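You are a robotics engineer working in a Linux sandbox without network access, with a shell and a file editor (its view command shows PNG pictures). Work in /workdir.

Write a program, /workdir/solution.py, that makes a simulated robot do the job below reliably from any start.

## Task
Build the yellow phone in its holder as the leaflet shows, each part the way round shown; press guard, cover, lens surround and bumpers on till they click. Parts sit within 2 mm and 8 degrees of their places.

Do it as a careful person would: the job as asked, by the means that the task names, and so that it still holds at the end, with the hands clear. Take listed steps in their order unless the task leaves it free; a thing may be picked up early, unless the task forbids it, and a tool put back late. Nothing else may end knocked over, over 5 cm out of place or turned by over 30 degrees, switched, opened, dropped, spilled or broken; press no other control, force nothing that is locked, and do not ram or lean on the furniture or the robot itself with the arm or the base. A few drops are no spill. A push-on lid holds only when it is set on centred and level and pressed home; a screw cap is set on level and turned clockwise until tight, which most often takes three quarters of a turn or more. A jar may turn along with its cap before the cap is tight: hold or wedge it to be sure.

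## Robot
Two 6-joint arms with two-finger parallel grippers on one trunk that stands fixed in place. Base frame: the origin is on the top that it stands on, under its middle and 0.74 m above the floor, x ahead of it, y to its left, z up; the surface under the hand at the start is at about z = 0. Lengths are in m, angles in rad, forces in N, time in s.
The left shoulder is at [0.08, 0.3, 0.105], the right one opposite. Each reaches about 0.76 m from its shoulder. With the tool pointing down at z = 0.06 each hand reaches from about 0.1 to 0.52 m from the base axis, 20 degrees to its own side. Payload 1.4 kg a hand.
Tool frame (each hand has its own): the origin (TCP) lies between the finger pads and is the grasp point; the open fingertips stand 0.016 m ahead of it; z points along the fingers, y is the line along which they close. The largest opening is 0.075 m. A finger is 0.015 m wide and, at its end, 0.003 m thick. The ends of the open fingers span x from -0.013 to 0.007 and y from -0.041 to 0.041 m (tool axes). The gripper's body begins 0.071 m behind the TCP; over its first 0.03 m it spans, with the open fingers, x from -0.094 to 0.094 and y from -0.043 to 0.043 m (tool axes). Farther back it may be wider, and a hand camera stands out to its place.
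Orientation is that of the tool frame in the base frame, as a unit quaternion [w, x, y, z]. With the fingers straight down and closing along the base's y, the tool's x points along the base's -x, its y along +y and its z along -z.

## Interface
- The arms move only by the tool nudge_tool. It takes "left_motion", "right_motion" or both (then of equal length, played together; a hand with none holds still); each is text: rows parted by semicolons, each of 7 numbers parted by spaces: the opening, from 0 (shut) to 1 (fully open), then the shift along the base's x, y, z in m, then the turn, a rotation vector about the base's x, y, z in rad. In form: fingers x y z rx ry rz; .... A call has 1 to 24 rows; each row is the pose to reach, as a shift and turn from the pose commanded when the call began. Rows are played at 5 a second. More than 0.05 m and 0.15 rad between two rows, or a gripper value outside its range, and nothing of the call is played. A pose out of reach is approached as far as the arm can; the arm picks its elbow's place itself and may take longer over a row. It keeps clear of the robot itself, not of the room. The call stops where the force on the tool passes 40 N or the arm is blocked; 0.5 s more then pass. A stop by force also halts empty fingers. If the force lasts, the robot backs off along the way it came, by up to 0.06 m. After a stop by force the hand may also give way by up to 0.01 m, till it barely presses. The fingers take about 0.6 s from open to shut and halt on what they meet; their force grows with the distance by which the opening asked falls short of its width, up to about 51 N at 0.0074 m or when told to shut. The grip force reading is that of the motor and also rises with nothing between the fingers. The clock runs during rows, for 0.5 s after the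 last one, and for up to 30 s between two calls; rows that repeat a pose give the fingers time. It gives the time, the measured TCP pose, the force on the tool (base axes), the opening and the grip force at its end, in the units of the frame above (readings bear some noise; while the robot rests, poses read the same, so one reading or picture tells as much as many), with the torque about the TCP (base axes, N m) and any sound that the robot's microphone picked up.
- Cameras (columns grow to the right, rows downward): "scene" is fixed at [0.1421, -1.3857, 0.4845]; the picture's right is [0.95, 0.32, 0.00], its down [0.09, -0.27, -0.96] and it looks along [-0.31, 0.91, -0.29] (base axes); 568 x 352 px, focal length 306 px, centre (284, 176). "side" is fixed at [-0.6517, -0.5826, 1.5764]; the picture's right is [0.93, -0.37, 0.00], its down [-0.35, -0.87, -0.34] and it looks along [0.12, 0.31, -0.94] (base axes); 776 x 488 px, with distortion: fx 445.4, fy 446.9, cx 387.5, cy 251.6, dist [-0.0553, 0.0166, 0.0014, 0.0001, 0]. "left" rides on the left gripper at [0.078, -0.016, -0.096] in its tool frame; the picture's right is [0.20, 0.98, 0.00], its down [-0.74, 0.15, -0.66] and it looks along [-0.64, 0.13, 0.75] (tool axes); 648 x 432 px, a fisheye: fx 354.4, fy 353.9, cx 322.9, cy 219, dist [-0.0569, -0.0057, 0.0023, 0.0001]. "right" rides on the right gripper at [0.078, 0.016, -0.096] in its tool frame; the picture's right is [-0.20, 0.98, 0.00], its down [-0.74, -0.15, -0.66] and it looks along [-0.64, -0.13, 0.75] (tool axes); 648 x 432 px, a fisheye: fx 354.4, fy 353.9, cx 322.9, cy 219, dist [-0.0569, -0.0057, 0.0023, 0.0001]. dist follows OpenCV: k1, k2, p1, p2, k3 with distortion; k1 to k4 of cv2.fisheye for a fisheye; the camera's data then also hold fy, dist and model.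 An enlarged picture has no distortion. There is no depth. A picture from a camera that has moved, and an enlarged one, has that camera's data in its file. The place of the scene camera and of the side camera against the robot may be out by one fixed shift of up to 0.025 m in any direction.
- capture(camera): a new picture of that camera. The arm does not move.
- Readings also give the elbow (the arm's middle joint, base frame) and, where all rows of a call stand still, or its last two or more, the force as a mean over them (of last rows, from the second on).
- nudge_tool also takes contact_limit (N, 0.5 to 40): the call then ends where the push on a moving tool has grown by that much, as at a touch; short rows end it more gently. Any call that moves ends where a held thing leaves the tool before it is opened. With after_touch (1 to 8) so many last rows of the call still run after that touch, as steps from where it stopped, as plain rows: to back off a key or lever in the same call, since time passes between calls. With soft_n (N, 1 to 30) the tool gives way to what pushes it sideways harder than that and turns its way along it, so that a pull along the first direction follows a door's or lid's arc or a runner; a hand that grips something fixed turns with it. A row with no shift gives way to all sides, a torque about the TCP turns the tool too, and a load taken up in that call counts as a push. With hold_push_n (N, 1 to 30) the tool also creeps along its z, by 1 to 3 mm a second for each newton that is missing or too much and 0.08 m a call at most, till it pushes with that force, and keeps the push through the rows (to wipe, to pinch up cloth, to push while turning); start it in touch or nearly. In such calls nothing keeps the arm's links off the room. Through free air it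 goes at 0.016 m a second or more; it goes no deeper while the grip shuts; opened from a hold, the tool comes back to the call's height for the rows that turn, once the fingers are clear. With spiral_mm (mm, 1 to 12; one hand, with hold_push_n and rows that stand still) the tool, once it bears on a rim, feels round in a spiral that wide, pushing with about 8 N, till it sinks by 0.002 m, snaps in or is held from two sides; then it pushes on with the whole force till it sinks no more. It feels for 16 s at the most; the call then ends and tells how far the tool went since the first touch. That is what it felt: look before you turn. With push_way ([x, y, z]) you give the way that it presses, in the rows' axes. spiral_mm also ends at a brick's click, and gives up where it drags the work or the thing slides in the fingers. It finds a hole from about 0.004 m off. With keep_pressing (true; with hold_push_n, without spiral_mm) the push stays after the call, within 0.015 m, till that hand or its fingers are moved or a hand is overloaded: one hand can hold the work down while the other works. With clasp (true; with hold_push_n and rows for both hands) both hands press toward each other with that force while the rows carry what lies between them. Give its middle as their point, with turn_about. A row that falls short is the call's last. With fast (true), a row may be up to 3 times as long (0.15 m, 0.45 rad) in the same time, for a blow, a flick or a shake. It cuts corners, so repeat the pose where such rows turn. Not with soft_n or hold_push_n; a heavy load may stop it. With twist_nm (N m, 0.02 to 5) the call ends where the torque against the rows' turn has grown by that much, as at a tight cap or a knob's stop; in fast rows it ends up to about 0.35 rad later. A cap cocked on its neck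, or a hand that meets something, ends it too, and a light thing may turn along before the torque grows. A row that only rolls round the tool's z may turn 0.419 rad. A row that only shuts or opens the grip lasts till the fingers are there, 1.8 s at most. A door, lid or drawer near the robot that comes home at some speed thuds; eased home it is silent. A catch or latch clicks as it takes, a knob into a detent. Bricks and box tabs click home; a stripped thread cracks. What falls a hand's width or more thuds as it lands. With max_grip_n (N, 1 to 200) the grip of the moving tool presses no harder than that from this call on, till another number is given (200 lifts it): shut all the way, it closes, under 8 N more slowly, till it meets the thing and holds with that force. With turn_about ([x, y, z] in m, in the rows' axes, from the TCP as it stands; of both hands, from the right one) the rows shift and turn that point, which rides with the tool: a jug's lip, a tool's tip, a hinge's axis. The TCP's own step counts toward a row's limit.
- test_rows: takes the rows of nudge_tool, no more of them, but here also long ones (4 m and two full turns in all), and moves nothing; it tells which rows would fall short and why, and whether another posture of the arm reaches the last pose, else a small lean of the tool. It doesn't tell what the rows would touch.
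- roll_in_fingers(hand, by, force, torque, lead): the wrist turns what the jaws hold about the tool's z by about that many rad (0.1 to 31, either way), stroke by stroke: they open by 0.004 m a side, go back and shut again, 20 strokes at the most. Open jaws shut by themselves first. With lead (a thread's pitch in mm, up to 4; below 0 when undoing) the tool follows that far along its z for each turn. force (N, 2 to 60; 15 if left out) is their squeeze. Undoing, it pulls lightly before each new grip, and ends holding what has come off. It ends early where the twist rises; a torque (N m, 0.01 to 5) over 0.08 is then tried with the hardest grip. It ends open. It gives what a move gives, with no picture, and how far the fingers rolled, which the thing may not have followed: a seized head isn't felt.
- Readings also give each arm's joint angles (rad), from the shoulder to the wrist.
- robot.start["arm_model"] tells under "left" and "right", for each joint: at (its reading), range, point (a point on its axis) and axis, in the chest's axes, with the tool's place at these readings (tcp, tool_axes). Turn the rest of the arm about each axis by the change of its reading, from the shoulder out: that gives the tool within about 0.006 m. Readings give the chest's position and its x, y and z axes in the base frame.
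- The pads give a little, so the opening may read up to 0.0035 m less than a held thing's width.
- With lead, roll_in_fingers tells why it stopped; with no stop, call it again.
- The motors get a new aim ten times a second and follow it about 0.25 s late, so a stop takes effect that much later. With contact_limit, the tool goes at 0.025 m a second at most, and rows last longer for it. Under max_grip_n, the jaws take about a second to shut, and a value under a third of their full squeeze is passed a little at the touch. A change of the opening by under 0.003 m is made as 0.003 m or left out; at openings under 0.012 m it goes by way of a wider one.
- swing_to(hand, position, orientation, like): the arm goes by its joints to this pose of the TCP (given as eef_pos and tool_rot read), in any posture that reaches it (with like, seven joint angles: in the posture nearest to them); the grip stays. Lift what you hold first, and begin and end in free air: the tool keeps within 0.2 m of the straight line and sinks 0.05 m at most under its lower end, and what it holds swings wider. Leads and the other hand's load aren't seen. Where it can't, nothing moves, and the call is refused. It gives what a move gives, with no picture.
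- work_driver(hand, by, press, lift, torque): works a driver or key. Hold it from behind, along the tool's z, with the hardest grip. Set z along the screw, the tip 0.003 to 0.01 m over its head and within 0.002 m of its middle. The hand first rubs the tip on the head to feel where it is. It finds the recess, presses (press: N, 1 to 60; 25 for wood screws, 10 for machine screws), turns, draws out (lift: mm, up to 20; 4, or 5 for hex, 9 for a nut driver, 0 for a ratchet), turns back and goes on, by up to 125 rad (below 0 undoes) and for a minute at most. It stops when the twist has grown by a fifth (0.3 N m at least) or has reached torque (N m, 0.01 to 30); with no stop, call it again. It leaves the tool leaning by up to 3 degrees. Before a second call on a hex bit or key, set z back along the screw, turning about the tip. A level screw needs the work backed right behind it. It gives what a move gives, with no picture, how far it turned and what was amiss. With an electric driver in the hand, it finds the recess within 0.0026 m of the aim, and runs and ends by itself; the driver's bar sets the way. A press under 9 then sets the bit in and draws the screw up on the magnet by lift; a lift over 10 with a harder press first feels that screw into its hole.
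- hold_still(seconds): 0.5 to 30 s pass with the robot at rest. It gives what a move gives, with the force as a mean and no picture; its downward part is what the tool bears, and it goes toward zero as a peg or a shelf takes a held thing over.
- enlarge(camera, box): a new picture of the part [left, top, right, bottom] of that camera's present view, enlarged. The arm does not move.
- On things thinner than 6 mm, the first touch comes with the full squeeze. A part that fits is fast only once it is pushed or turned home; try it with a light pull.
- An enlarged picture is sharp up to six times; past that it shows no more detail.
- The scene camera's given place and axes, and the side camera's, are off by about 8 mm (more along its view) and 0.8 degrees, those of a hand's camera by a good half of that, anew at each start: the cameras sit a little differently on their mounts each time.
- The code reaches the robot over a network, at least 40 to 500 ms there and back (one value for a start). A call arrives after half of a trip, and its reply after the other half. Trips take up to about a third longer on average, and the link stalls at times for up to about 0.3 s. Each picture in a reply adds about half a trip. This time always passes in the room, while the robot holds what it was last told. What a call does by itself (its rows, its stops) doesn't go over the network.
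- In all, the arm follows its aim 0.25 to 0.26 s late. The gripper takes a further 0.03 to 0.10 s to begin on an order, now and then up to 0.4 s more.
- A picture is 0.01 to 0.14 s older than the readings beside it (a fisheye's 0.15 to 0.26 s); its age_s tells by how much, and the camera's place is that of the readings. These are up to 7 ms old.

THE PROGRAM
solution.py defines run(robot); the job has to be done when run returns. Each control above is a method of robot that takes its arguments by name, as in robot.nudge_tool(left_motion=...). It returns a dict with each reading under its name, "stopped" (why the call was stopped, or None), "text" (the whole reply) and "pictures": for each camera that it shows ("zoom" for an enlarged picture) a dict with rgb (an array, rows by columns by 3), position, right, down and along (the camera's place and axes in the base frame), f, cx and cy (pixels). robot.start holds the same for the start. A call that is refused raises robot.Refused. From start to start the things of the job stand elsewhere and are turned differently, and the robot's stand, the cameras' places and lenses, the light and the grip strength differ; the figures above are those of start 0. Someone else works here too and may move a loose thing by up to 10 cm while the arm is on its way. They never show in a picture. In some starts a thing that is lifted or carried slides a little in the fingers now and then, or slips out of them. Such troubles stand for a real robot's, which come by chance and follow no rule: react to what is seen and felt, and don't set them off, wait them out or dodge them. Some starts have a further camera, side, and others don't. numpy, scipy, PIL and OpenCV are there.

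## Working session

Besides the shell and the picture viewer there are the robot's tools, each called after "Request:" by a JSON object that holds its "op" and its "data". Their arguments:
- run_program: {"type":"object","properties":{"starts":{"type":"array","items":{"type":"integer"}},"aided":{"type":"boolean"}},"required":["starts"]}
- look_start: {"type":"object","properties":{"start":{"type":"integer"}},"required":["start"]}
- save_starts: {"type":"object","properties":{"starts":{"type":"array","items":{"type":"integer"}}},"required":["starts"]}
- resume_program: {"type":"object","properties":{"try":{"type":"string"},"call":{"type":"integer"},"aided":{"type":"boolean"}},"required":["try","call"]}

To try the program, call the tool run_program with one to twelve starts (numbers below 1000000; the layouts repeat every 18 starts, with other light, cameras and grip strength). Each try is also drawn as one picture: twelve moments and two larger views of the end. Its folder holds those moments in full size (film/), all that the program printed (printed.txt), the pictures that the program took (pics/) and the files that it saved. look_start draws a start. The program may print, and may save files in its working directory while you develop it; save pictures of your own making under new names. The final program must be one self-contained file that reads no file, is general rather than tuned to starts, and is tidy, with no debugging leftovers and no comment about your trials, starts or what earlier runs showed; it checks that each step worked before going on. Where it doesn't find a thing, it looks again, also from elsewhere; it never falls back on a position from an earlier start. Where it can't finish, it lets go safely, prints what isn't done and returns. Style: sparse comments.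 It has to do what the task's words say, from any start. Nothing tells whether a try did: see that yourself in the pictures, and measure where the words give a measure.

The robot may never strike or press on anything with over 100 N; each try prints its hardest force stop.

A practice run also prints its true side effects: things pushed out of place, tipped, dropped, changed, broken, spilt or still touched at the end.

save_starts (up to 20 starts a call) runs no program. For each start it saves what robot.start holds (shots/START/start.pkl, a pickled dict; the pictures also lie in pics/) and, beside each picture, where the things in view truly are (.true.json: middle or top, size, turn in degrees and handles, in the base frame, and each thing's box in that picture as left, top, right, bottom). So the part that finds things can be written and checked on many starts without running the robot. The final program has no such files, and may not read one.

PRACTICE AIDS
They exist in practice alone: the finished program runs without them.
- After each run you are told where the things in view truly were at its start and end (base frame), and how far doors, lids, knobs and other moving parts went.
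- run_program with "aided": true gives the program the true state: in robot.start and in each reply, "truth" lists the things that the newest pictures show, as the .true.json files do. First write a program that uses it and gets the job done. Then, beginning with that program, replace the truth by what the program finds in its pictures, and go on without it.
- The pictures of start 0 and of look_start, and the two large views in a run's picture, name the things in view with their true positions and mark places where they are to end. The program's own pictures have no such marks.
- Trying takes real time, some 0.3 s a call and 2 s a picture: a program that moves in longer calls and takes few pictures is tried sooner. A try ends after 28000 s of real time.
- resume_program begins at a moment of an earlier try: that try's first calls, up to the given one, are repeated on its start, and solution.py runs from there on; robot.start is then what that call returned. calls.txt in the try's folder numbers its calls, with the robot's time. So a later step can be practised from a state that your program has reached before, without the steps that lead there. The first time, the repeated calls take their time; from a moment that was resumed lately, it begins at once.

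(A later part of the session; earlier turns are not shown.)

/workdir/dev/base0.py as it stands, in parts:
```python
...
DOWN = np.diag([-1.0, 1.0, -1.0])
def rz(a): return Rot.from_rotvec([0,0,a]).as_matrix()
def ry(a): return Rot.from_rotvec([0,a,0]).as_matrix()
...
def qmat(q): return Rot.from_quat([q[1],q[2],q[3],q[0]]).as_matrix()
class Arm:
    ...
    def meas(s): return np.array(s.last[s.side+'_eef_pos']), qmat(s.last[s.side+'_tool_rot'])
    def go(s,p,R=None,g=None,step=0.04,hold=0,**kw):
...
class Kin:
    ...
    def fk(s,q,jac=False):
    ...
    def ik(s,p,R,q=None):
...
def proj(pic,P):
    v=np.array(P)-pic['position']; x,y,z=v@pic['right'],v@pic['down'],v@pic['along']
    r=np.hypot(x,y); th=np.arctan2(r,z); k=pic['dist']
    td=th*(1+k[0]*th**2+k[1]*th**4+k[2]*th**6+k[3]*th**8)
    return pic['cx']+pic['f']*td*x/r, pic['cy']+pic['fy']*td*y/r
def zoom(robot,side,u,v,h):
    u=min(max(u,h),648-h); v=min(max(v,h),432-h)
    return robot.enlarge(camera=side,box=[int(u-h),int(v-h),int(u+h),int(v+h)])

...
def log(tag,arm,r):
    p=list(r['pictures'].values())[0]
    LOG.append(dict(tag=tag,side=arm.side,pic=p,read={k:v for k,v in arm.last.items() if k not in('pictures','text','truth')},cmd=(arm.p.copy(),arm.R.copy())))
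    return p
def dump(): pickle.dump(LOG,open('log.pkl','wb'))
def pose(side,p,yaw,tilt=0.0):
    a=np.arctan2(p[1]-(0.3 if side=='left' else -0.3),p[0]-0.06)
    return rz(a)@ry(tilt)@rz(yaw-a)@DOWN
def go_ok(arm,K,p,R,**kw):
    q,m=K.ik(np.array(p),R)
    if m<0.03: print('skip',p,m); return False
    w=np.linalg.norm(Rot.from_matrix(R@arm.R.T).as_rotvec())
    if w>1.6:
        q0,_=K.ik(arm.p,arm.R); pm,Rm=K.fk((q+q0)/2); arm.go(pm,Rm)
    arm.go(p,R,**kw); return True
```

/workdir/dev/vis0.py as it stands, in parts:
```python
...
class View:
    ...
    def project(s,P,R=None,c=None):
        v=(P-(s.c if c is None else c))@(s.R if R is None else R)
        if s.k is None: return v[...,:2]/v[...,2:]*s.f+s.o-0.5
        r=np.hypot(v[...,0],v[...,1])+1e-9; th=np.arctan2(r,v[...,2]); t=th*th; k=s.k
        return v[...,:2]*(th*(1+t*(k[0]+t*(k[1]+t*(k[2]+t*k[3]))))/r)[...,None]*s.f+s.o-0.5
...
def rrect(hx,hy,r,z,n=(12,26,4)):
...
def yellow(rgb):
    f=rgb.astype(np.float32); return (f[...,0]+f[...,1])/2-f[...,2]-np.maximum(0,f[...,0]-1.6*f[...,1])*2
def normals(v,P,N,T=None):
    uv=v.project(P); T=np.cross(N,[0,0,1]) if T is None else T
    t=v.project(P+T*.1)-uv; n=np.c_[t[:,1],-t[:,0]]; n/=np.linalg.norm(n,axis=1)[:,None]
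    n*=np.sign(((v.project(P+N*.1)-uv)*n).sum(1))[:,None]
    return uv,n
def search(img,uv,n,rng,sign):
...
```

View /workdir/pics/a.jpg

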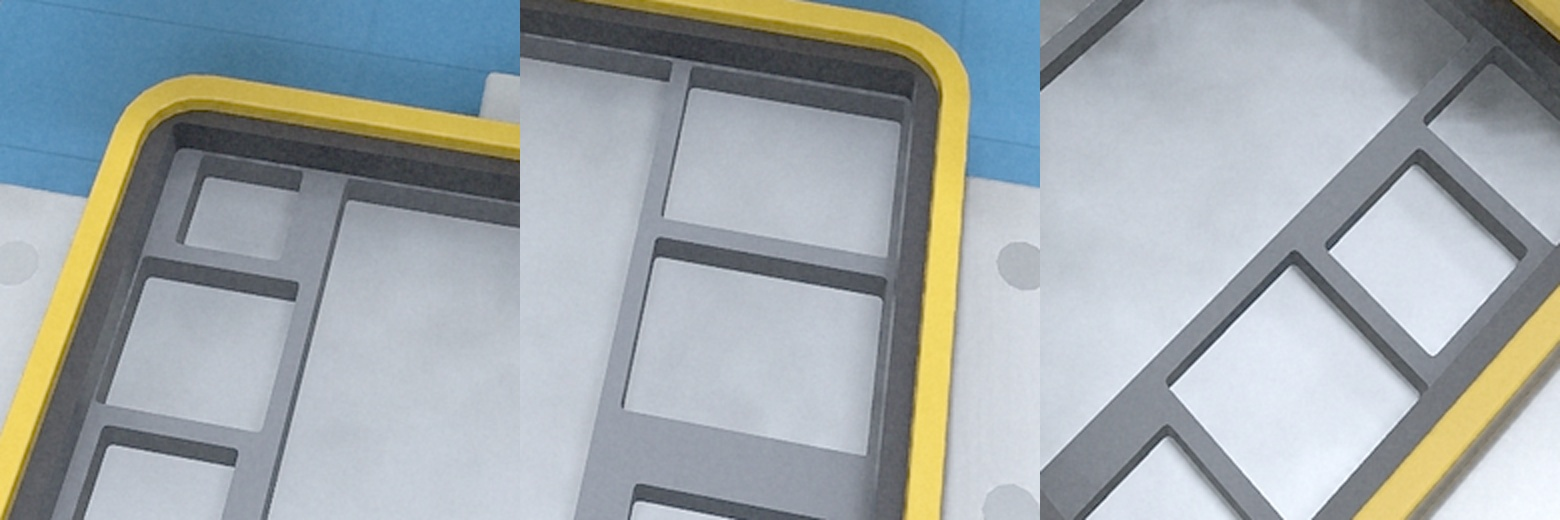

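```bash
cd /workdir && cat > dev/fitframe.py <<'EOF'
exec(open('/workdir/dev/vis0.py').read())
from scipy.sparse import lil_matrix
L=pickle.load(open('/workdir/runs/007_start1/log.pkl','rb'))
V=[]
for i,R,c in pickle.load(open('/tmp/poses.pkl','rb')):
    v=View(L[i]['pic']); v.R=R; v.c=c; v.i=i
    v.Y=cv2.GaussianBlur(yellow(v.rgb),(0,0),0.7); v.G=cv2.GaussianBlur(v.rgb.astype(np.float32).mean(2),(0,0),0.7); V.append(v)
names='selfie large blue ear logic batt speaker port motor'.split()
pk=np.array([[18,28,51,62.3],[0.4,16.4,48.3,64.9],[-14.7,-1.6,49.9,63.4],[-27.9,-16.6,48.3,64.9],[-28,28,19.9,46.4],[-28,28,-40.5,17.9],[10.6,27.7,-64.6,-42.4],[-8.1,8.7,-64.6,-42.4],[-24.1,-14.3,-62,-44.5]])
# hx_o ro hxi hyi ri zl zp zf
g=np.r_[33,7.5,30.6,67.6,5,22,16,13,pk.ravel()]
def model(g):
    P=[];N=[];K=[]
    def add(p,n,k): P.append(p);N.append(n);K.append(np.full(len(p),k))
    p,n=rrect(g[0],70,g[1],23.5,(16,36,4)); add(p,n,0)
    p,n=rrect(g[2],g[3],g[4],23.5,(16,36,4)); add(p,-n,1)
    p,n=rrect(g[2],g[3],g[4],g[5],(16,36,4)); add(p,-n,2)
    for x0,x1,y0,y1 in g[8:].reshape(-1,4):
        p,n=rrect((x1-x0)/2,(y1-y0)/2,1,g[6],(8,8,1)); p=p[4:]+[(x0+x1)/2,(y0+y1)/2,0]; n=-n[4:]
        add(p,n,3); q=p.copy(); q[:,2]=g[7]; add(q,n,4); add(p,n,5)
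    return np.concatenate(P),np.concatenate(N),np.concatenate(K)
for rng in(8,6,5,4,3,2,2):
    P,N,K=model(g); obs=[]
    for v in V:
        d=v.c-P; face=(d*N).sum(1)/d[:,2]
        ok=np.where(np.isin(K,(0,1,3)),face<-0.03,face>np.where(K==2,.25,.2))
        for z,hx,hy in((22,28.2,65.2),(23.5,30,67)):
            q=P+d*((z-P[:,2])/d[:,2])[:,None]; ok&=(K<3)|((abs(q[:,0])<hx)&(abs(q[:,1])<hy))
        uv,n=normals(v,P,N)
        d1,g1=search(v.Y,uv,n,rng,-1); d2,g2=search(v.G,uv,n,rng,np.where(K==5,-1,1))
        dd=np.where(K<3,d1,d2); ok&=np.where(K<3,g1>15,g2>np.where(K==5,4,10))
        obs.append((np.flatnonzero(ok),(uv+n*dd[:,None])[ok],n[ok]))
    def ps(v,x):
        Q=Rot.from_rotvec(x[:3]/100).as_matrix(); return Q@v.R,Q@v.c+x[3:]
    def res(x):
        P,_,_=model(x[:len(g)])
        return np.concatenate([((v.project(P[i],*ps(v,x[len(g)+6*j:][:6]))-t)*n).sum(1) for j,(v,(i,t,n)) in enumerate(zip(V,obs))]+[(x[:len(g)]-g)*0.1])
    r=least_squares(res,np.r_[g,np.zeros(6*len(V))],loss='cauchy',f_scale=max(rng/4,0.4),max_nfev=15)
    for j,v in enumerate(V): v.R,v.c=ps(v,r.x[len(g)+6*j:][:6])
    g=r.x[:len(g)]; print(rng,np.median(abs(r.fun)).round(3),g[:8].round(2))
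for n,(a,b,c,d) in zip(names,g[8:].reshape(-1,4)): print('%-8s centre %.2f %.2f size %.2f %.2f'%(n,(a+b)/2,(c+d)/2,b-a,d-c),np.round([a,b,c,d],2))
for v in V:
    w=View(L[v.i]['pic']); print(v.i,L[v.i]['side'],np.degrees(Rot.from_matrix(v.R@w.R.T).as_rotvec()).round(2),(v.c+[270,40,0]-w.c).round(1),L[v.i]['read'][L[v.i]['side']+'_joint angles'])
pickle.dump([(v.i,v.R,v.c) for v in V],open('/tmp/poses2.pkl','wb'))
EOF
time python3 dev/fitframe.py
```

```text
8 0.208 [33.25  8.22 30.22 67.34  5.48 21.85 17.06 13.17]
6 0.104 [33.01  8.12 30.06 67.39  5.62 21.71 17.14 13.28]
5 0.091 [32.99  8.11 30.04 67.38  5.66 21.7  17.16 13.3 ]
4 0.086 [32.98  8.11 30.04 67.37  5.67 21.7  17.17 13.31]
3 0.083 [32.98  8.11 30.03 67.36  5.67 21.7  17.18 13.32]
2 0.08 [32.98  8.1  30.03 67.36  5.67 21.7  17.18 13.32]
2 0.079 [32.98  8.11 30.03 67.36  5.67 21.7  17.18 13.32]
selfie   centre 22.27 56.95 size 10.62 10.65 [16.96 27.58 51.63 62.27]
large    centre 7.27 56.90 size 15.65 15.56 [-0.55 15.1  49.12 64.68]
blue     centre -8.75 56.95 size 12.64 12.65 [-15.07  -2.42  50.62  63.27]
ear      centre -22.21 56.90 size 10.56 15.56 [-27.49 -16.93  49.12  64.68]
logic    centre 0.03 34.43 size 55.17 25.66 [-27.55  27.62  21.6   47.26]
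batt     centre 0.03 -10.55 size 55.20 60.68 [-27.57  27.63 -40.89  19.79]
speaker  centre 18.88 -53.59 size 17.22 21.65 [ 10.27  27.49 -64.41 -42.76]
port     centre 0.01 -53.59 size 16.65 21.65 [ -8.31   8.34 -64.41 -42.76]
motor    centre -19.01 -53.59 size 9.66 16.65 [-23.83 -14.18 -61.92 -45.26]
1 left [-0.23 -2.78 -1.83] [-8.4 -0.1  0.1] [0.614, 0.145, 0.0, 1.902, 1.1, 1.566, 1.506]
3 left [-0.2  -2.75 -1.64] [-2.9  0.5 -3.3] [0.682, 0.302, 0.0, 1.703, 1.131, 1.571, 0.688]
5 left [-0.7  -2.65 -1.74] [ 0.2 -3.3 -4.6] [0.806, 0.508, 0.0, 1.447, 1.333, 1.571, 0.012]
7 left [-0.54 -2.42 -1.67] [ 0.4 -7.4 -0.5] [0.925, 0.321, 0.0, 1.682, 1.141, 1.574, -0.639]
9 left [-0.68 -2.51 -1.62] [ -3.5 -10.9   4. ] [1.0, 0.148, 0.0, 1.897, 1.101, 1.571, -1.496]
11 left [-0.39 -2.8  -1.8 ] [-8.8 -1.2 -0.4] [0.799, 0.332, 0.0, 1.665, 1.148, 1.571, 1.695]
13 left [-0.38 -2.71 -1.66] [-3.4 -0.3 -4. ] [0.836, 0.517, 0.0, 1.396, 1.225, 1.569, 0.843]
15 left [-0.64 -2.32 -1.68] [ 0.2 -8.1 -2.3] [1.038, 0.586, 0.0, 1.3, 1.262, 1.573, -0.525]
17 left [-0.68 -2.38 -1.63] [ -3.9 -12.    2.6] [1.117, 0.408, 0.0, 1.566, 1.171, 1.571, -1.381]
29 right [-4.99  0.7   2.51] [ 4.6 -9.6 -7.9] [0.935, 0.581, 0.0, 1.299, 1.258, 1.569, 1.834]
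31 right [-4.76  0.44  2.34] [ 10.2 -12.4  -0.3] [0.951, 0.819, 0.0, 0.899, 1.414, 1.569, 0.953]
33 right [-4.95 -0.06  2.34] [16.3 -2.   6.2] [1.196, 0.728, 0.0, 1.065, 1.353, 1.569, -1.302]
35 right [-4.69  1.44  2.57] [ 3.7 -8.9 -5.9] [0.799, 0.339, 0.0, 1.66, 1.152, 1.573, 1.698]
37 right [-4.43  0.99  2.34] [ 10.1 -11.8   2.4] [0.84, 0.517, 0.0, 1.393, 1.227, 1.574, 0.841]
39 right [-4.58  0.49  2.36] [17.5 -6.1 10. ] [1.04, 0.583, 0.0, 1.304, 1.257, 1.574, -0.522]
41 right [-4.77  0.39  2.33] [15.9 -2.1  6.8] [1.119, 0.412, 0.0, 1.56, 1.176, 1.571, -1.381]
real	0m16.569s
user	0m24.787s
sys	0m0.188s
```

```bash
cd /workdir
cat > /tmp/c1.py <<'EOF'
exec(open('/workdir/dev/base0.py').read()); exec(open('/workdir/dev/vis0.py').read())
L=pickle.load(open('/workdir/runs/007_start1/log.pkl','rb')); st=pickle.load(open('/workdir/shots/1/start.pkl','rb'))
PS=pickle.load(open('/tmp/poses2.pkl','rb'))
for side in('left','right'):
    K=Kin(st,side); D=[]
    for i,R,c in PS:
        l=L[i]
        if l['side']!=side: continue
        v=View(l['pic']); p=np.array(l['read'][side+'_eef_pos']); Rt=qmat(l['read'][side+'_tool_rot'])
        D.append((v,p,Rt,R,c+[270,40,0],np.array(l['read'][side+'_joint angles'])[K.idx]))
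    Rm=Rot.from_matrix([Rt.T@v.R for v,p,Rt,*_ in D]).mean().as_matrix(); cm=np.mean([(v.R@Rm.T).T@(v.c-p*1000) for v,p,*_ in D],0)
    print(side,Rm.T,cm,np.std([(v.R@Rm.T).T@(v.c-p*1000) for v,p,*_ in D],0))
    Q=[K.ik((v.c-v.R@Rm.T@cm)/1000,v.R@Rm.T,q)[0] for v,p,Rt,R,c,q in D]
    print('ik - read',np.abs(np.array(Q)-[d[5] for d in D]).max(0))
    for mode in(0,1):
      def res(x,show=False):
        out=[]
        for (v,p,Rt,R,c,_),q in zip(D,Q):
            t,Rq,J=K.fk(q,True); dq=x[:6]/57.3
            dq=dq+mode*np.r_[0,x[12]*J[2,1],x[13]*J[2,2],x[14]*J[2,3],0,0]/57.3
            t,Rq=K.fk(q+dq); Rc=Rq@Rot.from_rotvec(x[6:9]/57.3).as_matrix()@Rm; cc=t*1000+Rq@(cm+x[9:12])
            P=np.array([0,0,130.]); out.append(np.r_[(cc+Rc@P)-(c+R@P)-x[15:18],np.degrees(Rot.from_matrix(Rc@R.T).as_rotvec())*2])
        if show: print(np.array(out).round(2))
        return np.r_[np.ravel(out),x[:15]*0.01,x[15:]*.3]
      r=least_squares(res,np.zeros(18)); print(r.x.round(2)); res(r.x,True)
EOF
python3 /tmp/c1.py
```

```text
left [[ 0.2041  0.9789  0.0005]
 [-0.7382  0.1543 -0.6568]
 [-0.643   0.1337  0.7541]] [ 78.5955 -16.3875 -96.0204] [0.5601 0.736  0.1189]
ik - read [0.0038 0.0071 0.009  0.005  0.0018 0.0038]
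[  0.83   0.35   2.16  -4.53   1.6   -1.51   0.15   0.02  -0.64  -1.66   1.23 -12.38   0.     0.    -0.     4.75   0.59  -0.43]
[[ 0.5   0.64 -1.12  0.51  0.2   0.3 ]
 [-0.21  0.07 -0.83  0.07  0.41 -0.05]
 [ 0.48 -0.09 -0.25  0.37  0.65 -0.28]
 [ 0.3   0.34  0.27 -0.16  0.17 -0.01]
 [ 0.6   0.37  0.71 -0.03  0.29 -0.11]
 [-0.29  0.11 -0.62 -0.11  0.3   0.25]
 [-0.49 -0.8  -0.51 -0.37  0.4  -0.03]
 [-0.3  -0.62  1.07 -0.52  0.17 -0.01]
 [-0.16  0.03  1.25 -0.59  0.28 -0.09]]
[ 1.01 -2.38  3.33 -3.4   1.62 -1.41  0.15  0.03 -0.71 -2.28  1.27 -7.   -5.23  5.15 -3.99  2.12  2.5   0.38]
[[ 0.41  0.49 -0.8   0.23 -0.18  0.3 ]
 [-0.13 -0.2  -0.58 -0.1   0.19 -0.06]
 [-0.03  0.23 -0.16  0.32  0.52 -0.29]
 [ 0.37  0.08  0.5  -0.35  0.01 -0.01]
 [ 0.57  0.23  1.05 -0.41  0.03 -0.11]
 [-0.26  0.45 -0.7  -0.04  0.36  0.25]
 [-0.35 -0.65 -0.87 -0.14  0.6  -0.03]
 [-0.21 -0.59  0.57 -0.18  0.33 -0.01]
 [-0.18  0.19  1.02 -0.4   0.33 -0.09]]
right [[-0.2018  0.9794  0.0008]
 [-0.7391 -0.1518 -0.6562]
 [-0.6426 -0.133   0.7546]] [ 78.1204  16.4702 -96.9558] [0.3931 0.4799 0.19  ]
ik - read [0.0034 0.0067 0.0106 0.0066 0.0023 0.0026]
[-0.87  1.38 -0.94  3.85  2.2  -2.76 -0.09 -0.28 -0.42  0.28 -1.06 -4.75 -0.    0.    0.   -6.7  -2.66  0.09]
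[[ 1.2  -0.1  -0.19  0.22 -0.05 -0.21]
 [-0.28 -0.33 -0.99  0.21  0.26  0.06]
 [ 0.5   0.53  0.5   0.49  0.12  0.1 ]
 [ 0.53 -0.45  0.61 -0.01 -0.2  -0.27]
 [-1.47 -0.38 -0.8  -0.21  0.23  0.09]
 [-0.8  -0.44  0.08  0.1   0.14  0.06]
 [-0.29  0.94  0.81  0.1  -0.03  0.14]]
[ -1.15   4.3   -3.86   3.16   2.22  -2.89  -0.16  -0.2   -0.58   1.09  -0.96 -11.26   4.34 -10.1   -4.1   -2.77   0.38  -0.08]
[[ 0.63 -0.5  -0.62  0.01  0.26 -0.22]
 [-0.42  0.01 -0.54  0.81  0.04  0.05]
 [ 0.66  0.17  0.85  0.54 -0.04  0.1 ]
 [ 0.45 -0.56  0.15 -0.37  0.36 -0.28]
 [-1.08  0.17 -0.83  0.02  0.28  0.08]
 [-0.39  0.09  0.25  0.37 -0.01  0.05]
 [-0.09  0.65  0.72 -0.43  0.08  0.14]]
```

```bash
cd /workdir && cat > /tmp/c2.py <<'EOF'
exec(open('/workdir/dev/base0.py').read()); exec(open('/workdir/dev/vis0.py').read())
L=pickle.load(open('/workdir/runs/007_start1/log.pkl','rb'))
for l in L[:28]:
    s=l['side']; v=View(l['pic']); p=np.array(l['read'][s+'_eef_pos'])*1000; Rt=qmat(l['read'][s+'_tool_rot'])
    print(l['tag'],v.c,(Rt.T@(v.c-p)).round(2),np.degrees(Rot.from_matrix(Rt.T@v.R).as_rotvec()).round(2),l['pic']['age_s'],(p-l['cmd'][0]*1000).round(1))
EOF
python3 /tmp/c2.py; head -20 runs/007_start1/calls.txt
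```

```text
frame [241.9  20.3 163.8] [ 78.36 -15.46 -96.21] [-34.19 -27.92  74.59] 0.167 [-0.8 -0.8 -0.7]
framez [241.9  20.3 163.8] [ 78.36 -15.46 -96.21] [-34.19 -27.92  74.59] 0.167 [-0.8 -0.8 -0.7]
frame [205.8  65.  163.6] [ 79.31 -15.52 -96.09] [-34.24 -28.05  74.65] 0.199 [ 0.4  0.8 -0.2]
framez [205.8  65.  163.6] [ 79.31 -15.52 -96.09] [-34.24 -28.05  74.65] 0.189 [ 0.4  0.8 -0.2]
frame [223.3 103.3 174.8] [ 79.41 -16.58 -95.84] [-34.33 -28.16  74.51] 0.174 [-0.1 -0.   0.3]
framez [223.3 103.3 174.8] [ 79.41 -16.58 -95.84] [-34.33 -28.16  74.52] 0.184 [-0.1 -0.   0.3]
frame [252.9 142.7 163.4] [ 78.37 -17.26 -95.98] [-34.44 -27.89  74.65] 0.182 [ 0.6 -0.3 -0.8]
framez [252.9 142.7 163.4] [ 78.37 -17.26 -95.98] [-34.44 -27.89  74.65] 0.182 [ 0.6 -0.3 -0.8]
frame [310.9 131.2 163.1] [ 77.67 -16.88 -96.08] [-34.38 -27.87  74.65] 0.191 [ 0.7  0.3 -1. ]
framez [310.9 131.2 163.1] [ 77.67 -16.88 -96.08] [-34.38 -27.88  74.65] 0.19 [ 0.7  0.3 -1. ]
frame [241.5 -58.4 164. ] [ 78.64 -14.92 -96.  ] [-34.25 -27.94  74.64] 0.193 [-0.4  0.8  0.1]
framez [241.5 -58.4 164. ] [ 78.64 -14.92 -96.  ] [-34.24 -27.94  74.64] 0.17 [-0.4  0.8  0.1]
frame [206.  -15.2 164.5] [ 79.21 -16.11 -95.89] [-34.31 -27.95  74.63] 0.168 [0.3 1.  0.7]
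framez [206.  -15.2 164.5] [ 79.21 -16.11 -95.89] [-34.31 -27.95  74.63] 0.178 [0.3 1.  0.7]
frame [253.4  63.6 162.6] [ 78.58 -17.37 -96.07] [-34.55 -27.97  74.62] 0.184 [ 0.8  0.8 -2.1]
framez [253.4  63.6 162.6] [ 78.58 -17.37 -96.07] [-34.55 -27.97  74.62] 0.184 [ 0.8  0.8 -2.1]
frame [310.6  51.1 162.2] [ 77.81 -17.41 -96.02] [-34.46 -27.92  74.64] 0.169 [ 0.7 -0.3 -1.9]
framez [310.6  51.1 162.2] [ 77.81 -17.41 -96.02] [-34.46 -27.93  74.64] 0.169 [ 0.7 -0.3 -1.9]
finger [172.5 182.9 175.1] [ 79.14 -16.12 -96.13] [-34.32 -28.01  74.56] 0.183 [ 1.7 -1.1 -1. ]
fingerz [172.5 182.9 175.1] [ 79.14 -16.12 -96.13] [-34.32 -28.01  74.56] 0.183 [ 1.7 -1.1 -1. ]
fingerz [172.5 182.9 175.1] [ 79.14 -16.12 -96.13] [-34.32 -28.01  74.56] 0.183 [ 1.7 -1.1 -1. ]
finger [172.1 183.  175.3] [ 79.03 -15.83 -96.21] [-34.27 -28.09  74.56] 0.169 [ 1.  -1.1 -1. ]
fingerz [172.1 183.  175.3] [ 79.03 -15.83 -96.21] [-34.27 -28.09  74.56] 0.192 [ 1.  -1.1 -1. ]
fingerz [172.1 183.  175.3] [ 79.03 -15.83 -96.21] [-34.27 -28.09  74.56] 0.168 [ 1.  -1.1 -1. ]
finger [171.9 183.2 175.4] [ 78.99 -15.89 -96.05] [-34.31 -28.06  74.48] 0.168 [ 0.6 -1.  -0.9]
fingerz [171.9 183.2 175.4] [ 78.99 -15.89 -96.05] [-34.31 -28.06  74.48] 0.167 [ 0.6 -1.  -0.9]
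finger [171.9 183.1 175.4] [ 79.09 -15.89 -96.05] [-34.31 -28.08  74.49] 0.187 [ 0.7 -1.1 -0.9]
fingerz [171.9 183.1 175.4] [ 79.09 -15.89 -96.05] [-34.31 -28.08  74.49] 0.176 [ 0.7 -1.1 -0.9]
1 2.4 s nudge_tool
2 2.5 s capture
3 2.6 s enlarge
4 5.0 s nudge_tool
5 5.0 s capture
6 5.1 s enlarge
7 7.5 s nudge_tool
8 7.5 s capture
9 7.6 s enlarge
10 9.8 s nudge_tool
11 9.9 s capture
12 10.0 s enlarge
13 12.4 s nudge_tool
14 12.5 s capture
15 12.6 s enlarge
16 15.8 s nudge_tool
17 19.4 s nudge_tool
18 19.4 s capture
19 19.5 s enlarge
20 21.9 s nudge_tool
```

```bash
cd /workdir && cat > dev/e5.py <<'EOF'
def run(robot):
    A={s:Arm(robot,s) for s in('left','right')}; K={s:Kin(robot.start,s) for s in A}
    L,R=A['left'],A['right']
    # backlash
    p0=np.array([0.275,0.085,0.055]); L.go(p0+[0,0,0.04],DOWN); L.go(p0,hold=2)
    pic=robot.capture(camera='left')['pictures']['left']; u,v=proj(pic,[0.275,0.08,0.018])
    for d in [(0,0,0),(2,0,0),(4,0,0),(2,0,0),(0,0,0),(-2,0,0),(0,0,0),(0,2,0),(0,4,0),(0,2,0),(0,0,0),(0,-2,0),(0,0,0),(0,0,3),(0,0,6),(0,0,3),(0,0,0),(0,0,-3),(0,0,0)]:
        L.go(p0+np.array(d)/1000,hold=1); log('back',L,zoom(robot,'left',u,v,100))
    # finger from the side
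    P=np.array([0.27,0.03,0.10]); L.go(P,DOWN,hold=1)
    p=np.array([0.27,-0.10,0.10]); go_ok(R,K['right'],p,pose('right',p,1.57,-0.75),hold=2)
    for yaw,g in((0,0.0),(-0.78,0.4),(-1.57,0.0),(-1.57,0.4)):
        L.go(P,rz(yaw)@DOWN,g=g,hold=5); R.last=L.last
        pic=log('fside',R,robot.capture(camera='right')); u,v=proj(pic,P+[0,0,0.0]); log('fsidez',R,zoom(robot,'right',u,v,70))
    R.go([0.27,-0.25,0.1],DOWN); L.go([0.27,0.15,0.08],DOWN,g=1)
    parts=[('left','blue',0.272,0.146,0.013,45),('left','ear',0.23,0.2,0.012,45),('left','selfie',0.282,0.287,0.012,45),('left','large',0.4,0.332,0.004,45),('left','guard',0.35,0.245,0.018,90),('left','logic',0.35,0.175,0.018,90),('left','bumper',0.161,0.1,0.012,45),('left','cover',0.38,0.08,0.019,110),
      ('right','motor',0.179,-0.006,0.012,50),('right','speaker',0.28,-0.092,0.013,50),('right','port',0.265,-0.13,0.018,50),('right','surround',0.365,-0.175,0.018,70),('right','batt',0.405,-0.108,0.013,110),('right','cover',0.38,0.0,0.019,110)]
    for side,name,x,y,z,h in parts:
        a=A[side]; sg=1 if side=='left' else -1
        if side=='right' and L.p[1]<0.25: L.go([0.27,0.3,0.1],DOWN)
        P=np.array([x,y,z])
        for yaw,tilt,dz in((0.3*sg,0,0.045),(-1.3*sg,0,0.045),(-0.6*sg,-0.45,0.03)):
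            p=P+rz(yaw)@[0.01 if tilt==0 else -0.03,0,dz]
            if not go_ok(a,K[side],p,rz(yaw)@ry(tilt)@DOWN,hold=2): continue
            mp,mR=a.meas(); pic=robot.start['pictures'][side]
            p0,R0=np.array(robot.start[side+'_eef_pos']),qmat(robot.start[side+'_tool_rot'])
            u,v=proj(pic,p0+R0@mR.T@(P-mp)); log(name,a,zoom(robot,side,u,v,h+15))
    dump()
EOF
cat dev/base0.py dev/e5.py > solution.py
```

```text
(no output)
```

Request:
{"op": "run_program", "data": {"starts": [1]}}

```text
start 1: the program ran to its end; ended at 156 s after 141 calls; force stops 0; side effects: rp cover is still touched; picture: runs/008_start1/film.png
truly, at the start (base frame, m): large camera module middle [0.4, 0.332, 0.004], turned -129.0 degrees; blue camera module middle [0.272, 0.146, 0.013], turned -177.0 degrees; selfie camera module middle [0.282, 0.287, 0.012], turned -56.0 degrees; black loudspeaker middle [0.28, -0.092, 0.013], turned 127.0 degrees; green port board middle [0.265, -0.13, 0.018], turned -90.0 degrees; green logic board middle [0.35, 0.175, 0.018], turned -90.0 degrees; orange-banded battery middle [0.405, -0.108, 0.013], turned 104.0 degrees; white board guard middle [0.35, 0.245, 0.018], turned -90.0 degrees; ribbed back cover middle [0.38, 0.04, 0.019], turned -90.0 degrees; silver lens surround middle [0.365, -0.175, 0.018], turned -90.0 degrees; yellow polishing cloth middle [0.358, -0.389, 0.016], its own corners [[0.353, -0.392, 0.001], [0.312, -0.481, 0.002], [0.373, -0.497, 0.009], [0.438, -0.272, 0.003]], 36% lying open; purple screen cloth middle [0.367, 0.508, 0.014], its own corners [[0.26, 0.552, 0.009], [0.276, 0.529, 0.001], [0.446, 0.484, 0.001], [0.441, 0.59, 0.001]], 36% lying open; blue work board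 middle [0.28, 0.04, 0.009], turned -90.0 degrees; yellow phone frame middle [0.27, 0.04, 0.016], turned -90.0 degrees; phone building leaflet middle [0.555, 0.034, 0.133], turned -90.0 degrees
truly, at the end (base frame, m): large camera module middle [0.4, 0.332, 0.004], turned -129.0 degrees; blue camera module middle [0.272, 0.146, 0.013], turned -177.0 degrees; selfie camera module middle [0.282, 0.287, 0.012], turned -56.0 degrees; red earpiece middle [0.23, 0.2, 0.012], turned 110.0 degrees; vibration motor middle [0.179, -0.006, 0.012], turned 45.0 degrees; black loudspeaker middle [0.28, -0.092, 0.013], turned 127.0 degrees; green port board middle [0.265, -0.13, 0.018], turned -90.0 degrees; green logic board middle [0.35, 0.175, 0.018], turned -90.0 degrees; orange-banded battery middle [0.405, -0.108, 0.013], turned 104.0 degrees; white board guard middle [0.35, 0.245, 0.018], turned -90.0 degrees; ribbed back cover middle [0.373, 0.07, 0.03], turned -87.0 degrees; silver lens surround middle [0.365, -0.175, 0.018], turned -90.0 degrees; orange corner bumper middle [0.161, 0.1, 0.012], turned -118.0 degrees; blue work board middle [0.28, 0.04, 0.009], turned -90.0 degrees; yellow phone frame middle [0.27, 0.04, 0.016], turned -91.0 degrees; phone building leaflet middle [0.551, 0.018, 0.133], turned -89.0 degrees
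9] F [-1.3, -1.6, -1.3] op 0.0745 None []
right t 111.4 cmd [ 0.1886 -0.009   0.057 ] err [ -0.6534 100.0552   1.6   ] [ -9.6812 -30.0805  56.6315] F [0.5, -0.3, -0.4] op 0.0749 None []
right t 114.9 cmd [0.1817 0.0036 0.057 ] err [ -0.675  100.6644   1.7   ] [30.4699 -9.5026 56.3788] F [-0.8, -1.1, 0.2] op 0.0749 None []
right t 117.2 cmd [ 0.1542 -0.0229  0.042 ] err [  4.8601 107.2393  17.5   ] [ -1.1199 -42.68    48.5472] F [-0.1, -1.3, 3.7] op 0.0749 None []
right t 119.9 cmd [ 0.2896 -0.095   0.058 ] err [-3.5534 99.2552  1.7   ] [ -9.0891 -29.4174  56.5133] F [0.0, -1.7, 0.9] op 0.0749 None []
right t 123.4 cmd [ 0.2827 -0.0824  0.058 ] err [-0.875  99.7644  0.6   ] [30.1297 -9.456  56.7154] F [-1.2, -0.4, 0.5] op 0.0749 None []
right t 125.7 cmd [ 0.2552 -0.1089  0.043 ] err [ 12.5601 104.7393  22.9   ] [ -2.3573 -44.8149  47.9106] F [-0.7, -3.2, 5.4] op 0.0745 None []
right t 128.3 cmd [ 0.2746 -0.133   0.063 ] err [-1.2534 99.9552  1.    ] [ -9.9114 -29.9525  56.7854] F [0.3, -1.4, -0.3] op 0.0749 None []
right t 131.8 cmd [ 0.2677 -0.1204  0.063 ] err [-0.975  99.5644  0.    ] [30.4256 -9.2386 56.3896] F [-1.4, -0.5, -0.2] op 0.0749 None []
right t 134.1 cmd [ 0.2402 -0.1469  0.048 ] err [  5.5601 106.9393  13.7   ] [ -1.203  -42.9484  49.4038] F [-0.1, 0.7, 4.4] op 0.0749 None []
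right t 136.8 cmd [ 0.3746 -0.178   0.063 ] err [-102.2534  119.9552  -29.3   ] [  6.6991 -11.5349  63.8584] F [-19.9, 7.5, -3.7] op 0.0752 None []
right t 140.3 cmd [ 0.3677 -0.1654  0.063 ] err [-1.375  99.5644  1.1   ] [30.0442 -9.3559 56.6191] F [-1.2, -0.9, -0.1] op 0.0749 None []
right t 142.5 cmd [ 0.3402 -0.1919  0.048 ] err [  8.5601 105.1393  15.    ] [ -2.5721 -43.6455  50.2419] F [0.5, -0.9, 3.0] op 0.0749 None []
right t 145.2 cmd [ 0.4146 -0.111   0.058 ] err [-0.3534 98.9552  1.5   ] [ -9.944  -30.1809  56.765 ] F [-0.4, -1.0, -1.0] op 0.0749 None []
right t 148.7 cmd [ 0.4077 -0.0984  0.058 ] err [ -0.375  100.5644   0.    ] [30.2142 -9.3792 56.4509] F [0.8, 0.7, 0.1] op 0.0749 None []
right t 151.0 cmd [ 0.3802 -0.1249  0.043 ] err [  9.9601 108.1393  20.3   ] [ -2.0365 -44.5669  49.7552] F [0.4, 0.2, 2.8] op 0.0749 None []
right t 153.7 cmd [ 0.3896 -0.003   0.064 ] err [ 1.5466 98.3552  2.6   ] [-10.5764 -30.3248  56.5166] F [-0.9, -1.3, -0.9] op 0.0749 None []
skip [0.3827 0.0096 0.064 ] 0.0014288204145112005
right t 156.4 cmd [ 0.3552 -0.0169  0.049 ] err [  4.8601 110.2393  17.4   ] [ -1.1884 -43.4443  49.5105] F [0.2, 0.4, 2.6] op 0.0749 None []
```

```bash
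cd /workdir; sed -n 21,62p runs/008_start1/printed.txt | cut -c1-170; python3 -c "
import pickle
L=pickle.load(open('runs/008_start1/log.pkl','rb'))
print([(i,l['tag']) for i,l in enumerate(L)][18:])"
```

```text
left t 23.9 cmd [0.275 0.085 0.055] err [-1.3  0.2 -1.2] [-0.1146  0.3438 -0.1146] F [0.0, 0.1, -0.9] op 0.0749 None []
left t 25.1 cmd [0.27 0.03 0.1 ] err [-1.4  1.2 -0.1] [-0.3438  0.2292 -0.2292] F [-1.3, 1.8, -0.6] op 0.0749 None []
right t 27.1 cmd [ 0.3541 -0.1796  0.1159] err [-0.3408 -0.3294  0.2204] [ 0.1161  0.0738 -0.1493] F [2.8, 1.4, 0.8] op 0.0749 None []
right t 29.3 cmd [ 0.27 -0.1   0.1 ] err [ 0.8 -0.6 -0.2] [ 0.0456  0.2616 -0.3056] F [1.5, 0.5, -0.2] op 0.0749 None []
left t 31.5 cmd [0.27 0.03 0.1 ] err [-0.7  0.9 -0.4] [-0.1146  0.      0.1146] F [0.6, -0.9, 0.0] op 0.0 None []
left t 34.5 cmd [0.27 0.03 0.1 ] err [0.4 2.3 0. ] [ 0.106  -0.0436  0.3855] F [-0.3, 2.5, -0.3] op 0.0301 None []
left t 37.4 cmd [0.27 0.03 0.1 ] err [26.4 16.6 -5.3] [ 2.1909 -3.6482  6.3606] F [10.5, 4.1, -1.9] op 0.0 None []
left t 39.6 cmd [0.27 0.03 0.1 ] err [26.9 17.  -5.1] [ 2.2736 -4.0562  6.2836] F [9.4, 3.8, -2.8] op 0.0301 None []
right t 41.4 cmd [ 0.27 -0.25  0.1 ] err [-10.4  99.   -3.8] [ -0.6053 -30.1418  58.2257] F [-2.7, -0.4, -0.8] op 0.0749 None []
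left t 44.4 cmd [0.27 0.15 0.08] err [ 0.3 -0.3 -0.3] [ 0.1146  0.3438 -0.4584] F [-1.6, 1.2, -0.4] op 0.0745 None []
left t 45.9 cmd [0.2816 0.149  0.058 ] err [-0.6534  0.3448 -0.1   ] [ 0.      0.     -0.2802] F [-0.2, 0.3, 0.1] op 0.0745 None []
left t 49.4 cmd [0.2747 0.1364 0.058 ] err [-0.375   0.8356 -1.1   ] [0.0475 0.2518 0.1718] F [0.3, 0.5, -0.8] op 0.0745 None []
left t 51.7 cmd [0.2472 0.1629 0.043 ] err [ 0.7601 -0.8393  0.3   ] [-0.1787  0.1551 -0.6508] F [0.7, -0.2, 0.1] op 0.0745 None []
left t 54.4 cmd [0.2396 0.203  0.057 ] err [-0.4534  0.8448 -0.4   ] [ 0.4085 -0.4019 -0.2802] F [-0.7, 0.8, -0.2] op 0.0745 None []
left t 57.9 cmd [0.2327 0.1904 0.057 ] err [0.125  0.4356 0.1   ] [-0.1606 -0.0219  0.1718] F [0.0, -0.5, -1.8] op 0.0745 None []
left t 59.4 cmd [0.2052 0.2169 0.042 ] err [ 12.9601 -11.4393   6.5   ] [  9.4042   6.8185 -17.3721] F [-0.2, -0.3, -0.3] op 0.0745 None []
left t 62.0 cmd [0.2916 0.29   0.057 ] err [10.0466 -9.9552  6.1   ] [ -6.6267   9.1396 -17.7073] F [-0.8, -1.3, 0.4] op 0.0745 None []
left t 65.5 cmd [0.2847 0.2774 0.057 ] err [ 12.325  -11.5644   5.9   ] [  9.1698   6.9222 -17.0059] F [1.1, -1.0, 0.4] op 0.0745 None []
left t 67.8 cmd [0.2572 0.3039 0.042 ] err [ 12.2601 -11.4393   6.6   ] [  9.6059   6.6341 -17.4148] F [0.6, -1.2, -1.3] op 0.0745 None []
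left t 70.5 cmd [0.4096 0.335  0.049 ] err [ 10.9466 -13.0552   7.4   ] [ -6.8539   9.1042 -17.5915] F [0.3, -0.9, -0.2] op 0.0745 None []
left t 74.0 cmd [0.4027 0.3224 0.049 ] err [ 12.225  -11.0644   5.2   ] [  9.1469   7.083  -16.8428] F [1.5, 0.7, -0.1] op 0.0745 None []
left t 76.2 cmd [0.3752 0.3489 0.034 ] err [ 12.6601 -10.7393   5.2   ] [  9.5756   6.7365 -17.6989] F [0.4, -0.4, -1.3] op 0.0745 None []
left t 78.9 cmd [0.3596 0.248  0.063 ] err [12.0466 -9.9552  6.    ] [ -6.7389   9.1199 -17.1328] F [-1.9, 0.6, 0.4] op 0.0745 None []
left t 82.4 cmd [0.3527 0.2354 0.063 ] err [ 12.025  -11.1644   4.7   ] [  9.216    7.1742 -16.8417] F [0.3, 0.1, -0.7] op 0.0745 None []
left t 84.7 cmd [0.3252 0.2619 0.048 ] err [ 12.2601 -11.5393   5.6   ] [  9.5537   6.7651 -17.5493] F [-0.3, -1.2, 0.2] op 0.0745 None []
left t 87.3 cmd [0.3596 0.178  0.063 ] err [12.2466 -9.8552  7.2   ] [ -6.723    9.0078 -17.4782] F [-1.5, 0.6, 0.6] op 0.0745 None []
left t 90.8 cmd [0.3527 0.1654 0.063 ] err [ 11.525  -10.4644   5.3   ] [  9.0787   6.9924 -17.1685] F [1.4, -1.0, -0.3] op 0.0745 None []
left t 93.1 cmd [0.3252 0.1919 0.048 ] err [ 11.9601 -11.5393   5.9   ] [  9.512    6.7856 -17.3483] F [0.6, -0.9, 0.6] op 0.0745 None []
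left t 95.8 cmd [0.1706 0.103  0.057 ] err [ 12.8466 -10.4552   5.6   ] [ -6.7557   9.2333 -17.1318] F [0.1, 0.4, -0.3] op 0.0745 None []
left t 98.3 cmd [0.1637 0.0904 0.057 ] err [13.825  -7.3644  6.3   ] [ 7.3279  8.8791 11.668 ] F [0.6, 0.3, -0.2] op 0.0745 None []
left t 100.5 cmd [0.1362 0.1169 0.042 ] err [14.0601 -7.9393  6.9   ] [-3.9065 14.1884  7.2546] F [0.3, -1.7, 0.2] op 0.0745 None []
left t 103.2 cmd [0.3896 0.083  0.064 ] err [13.3466 -6.7552  6.1   ] [-8.9107  6.6718 10.7939] F [-1.4, 0.7, -0.3] op 0.0745 None []
left t 104.9 cmd [0.3827 0.0704 0.064 ] err [17.125   2.0356  6.7   ] [ 1.3084 12.2777 72.612 ] F [-1.6, 1.1, -0.9] op 0.0745 None []
left t 107.2 cmd [0.3552 0.0969 0.049 ] err [17.8601  1.1607  4.6   ] [-31.3403  27.5495  60.1178] F [1.1, 0.2, 0.3] op 0.0745 None []
left t 109.0 cmd [0.27 0.3  0.1 ] err [16.6  2.   4.6] [-11.0492   4.788   72.4339] F [-1.3, -1.6, -1.3] op 0.0745 None []
right t 111.4 cmd [ 0.1886 -0.009   0.057 ] err [ -0.6534 100.0552   1.6   ] [ -9.6812 -30.0805  56.6315] F [0.5, -0.3, -0.4] op 0.0749 None []
right t 114.9 cmd [0.1817 0.0036 0.057 ] err [ -0.675  100.6644   1.7   ] [30.4699 -9.5026 56.3788] F [-0.8, -1.1, 0.2] op 0.0749 None []
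right t 117.2 cmd [ 0.1542 -0.0229  0.042 ] err [  4.8601 107.2393  17.5   ] [ -1.1199 -42.68    48.5472] F [-0.1, -1.3, 3.7] op 0.0749 None []
right t 119.9 cmd [ 0.2896 -0.095   0.058 ] err [-3.5534 99.2552  1.7   ] [ -9.0891 -29.4174  56.5133] F [0.0, -1.7, 0.9] op 0.0749 None []
right t 123.4 cmd [ 0.2827 -0.0824  0.058 ] err [-0.875  99.7644  0.6   ] [30.1297 -9.456  56.7154] F [-1.2, -0.4, 0.5] op 0.0749 None []
right t 125.7 cmd [ 0.2552 -0.1089  0.043 ] err [ 12.5601 104.7393  22.9   ] [ -2.3573 -44.8149  47.9106] F [-0.7, -3.2, 5.4] op 0.0745 None []
right t 128.3 cmd [ 0.2746 -0.133   0.063 ] err [-1.2534 99.9552  1.    ] [ -9.9114 -29.9525  56.7854] F [0.3, -1.4, -0.3] op 0.0749 None []
[(18, 'back'), (19, 'fside'), (20, 'fsidez'), (21, 'fside'), (22, 'fsidez'), (23, 'fside'), (24, 'fsidez'), (25, 'fside'), (26, 'fsidez'), (27, 'blue'), (28, 'blue'), (29, 'blue'), (30, 'ear'), (31, 'ear'), (32, 'ear'), (33, 'selfie'), (34, 'selfie'), (35, 'selfie'), (36, 'large'), (37, 'large'), (38, 'large'), (39, 'guard'), (40, 'guard'), (41, 'guard'), (42, 'logic'), (43, 'logic'), (44, 'logic'), (45, 'bumper'), (46, 'bumper'), (47, 'bumper'), (48, 'cover'), (49, 'cover'), (50, 'cover'), (51, 'motor'), (52, 'motor'), (53, 'motor'), (54, 'speaker'), (55, 'speaker'), (56, 'speaker'), (57, 'port'), (58, 'port'), (59, 'port'), (60, 'surround'), (61, 'surround'), (62, 'surround'), (63, 'batt'), (64, 'batt'), (65, 'batt'), (66, 'cover'), (67, 'cover')]
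```

```bash
cd /workdir; cat > dev/lsheet.py <<'EOF'
import cv2,numpy as np,pickle,sys
L=pickle.load(open(sys.argv[1]+'/log.pkl','rb')); cols=int(sys.argv[2]); S=int(sys.argv[3]); a=[]
for i in map(int,sys.argv[4:]):
    im=L[i]['pic']['rgb'][::-1,::-1,::-1]; k=S/max(im.shape[:2]); im=cv2.resize(im,None,fx=k,fy=k,interpolation=cv2.INTER_AREA)
    c=np.zeros((S,S,3),np.uint8); c[:im.shape[0],:im.shape[1]]=im[:S,:S]
    cv2.putText(c,'%d %s'%(i,L[i]['tag']),(4,14),0,0.5,(0,255,255),1); a.append(c)
while len(a)%cols: a.append(a[0]*0)
cv2.imwrite('/workdir/pics/a.jpg',np.vstack([np.hstack(a[i:i+cols]) for i in range(0,len(a),cols)]),[1,88])
EOF
python3 dev/lsheet.py runs/008_start1 4 390 20 22 24 26 27 29 30 33 36 39 42 45
```

```text
(no output)
```

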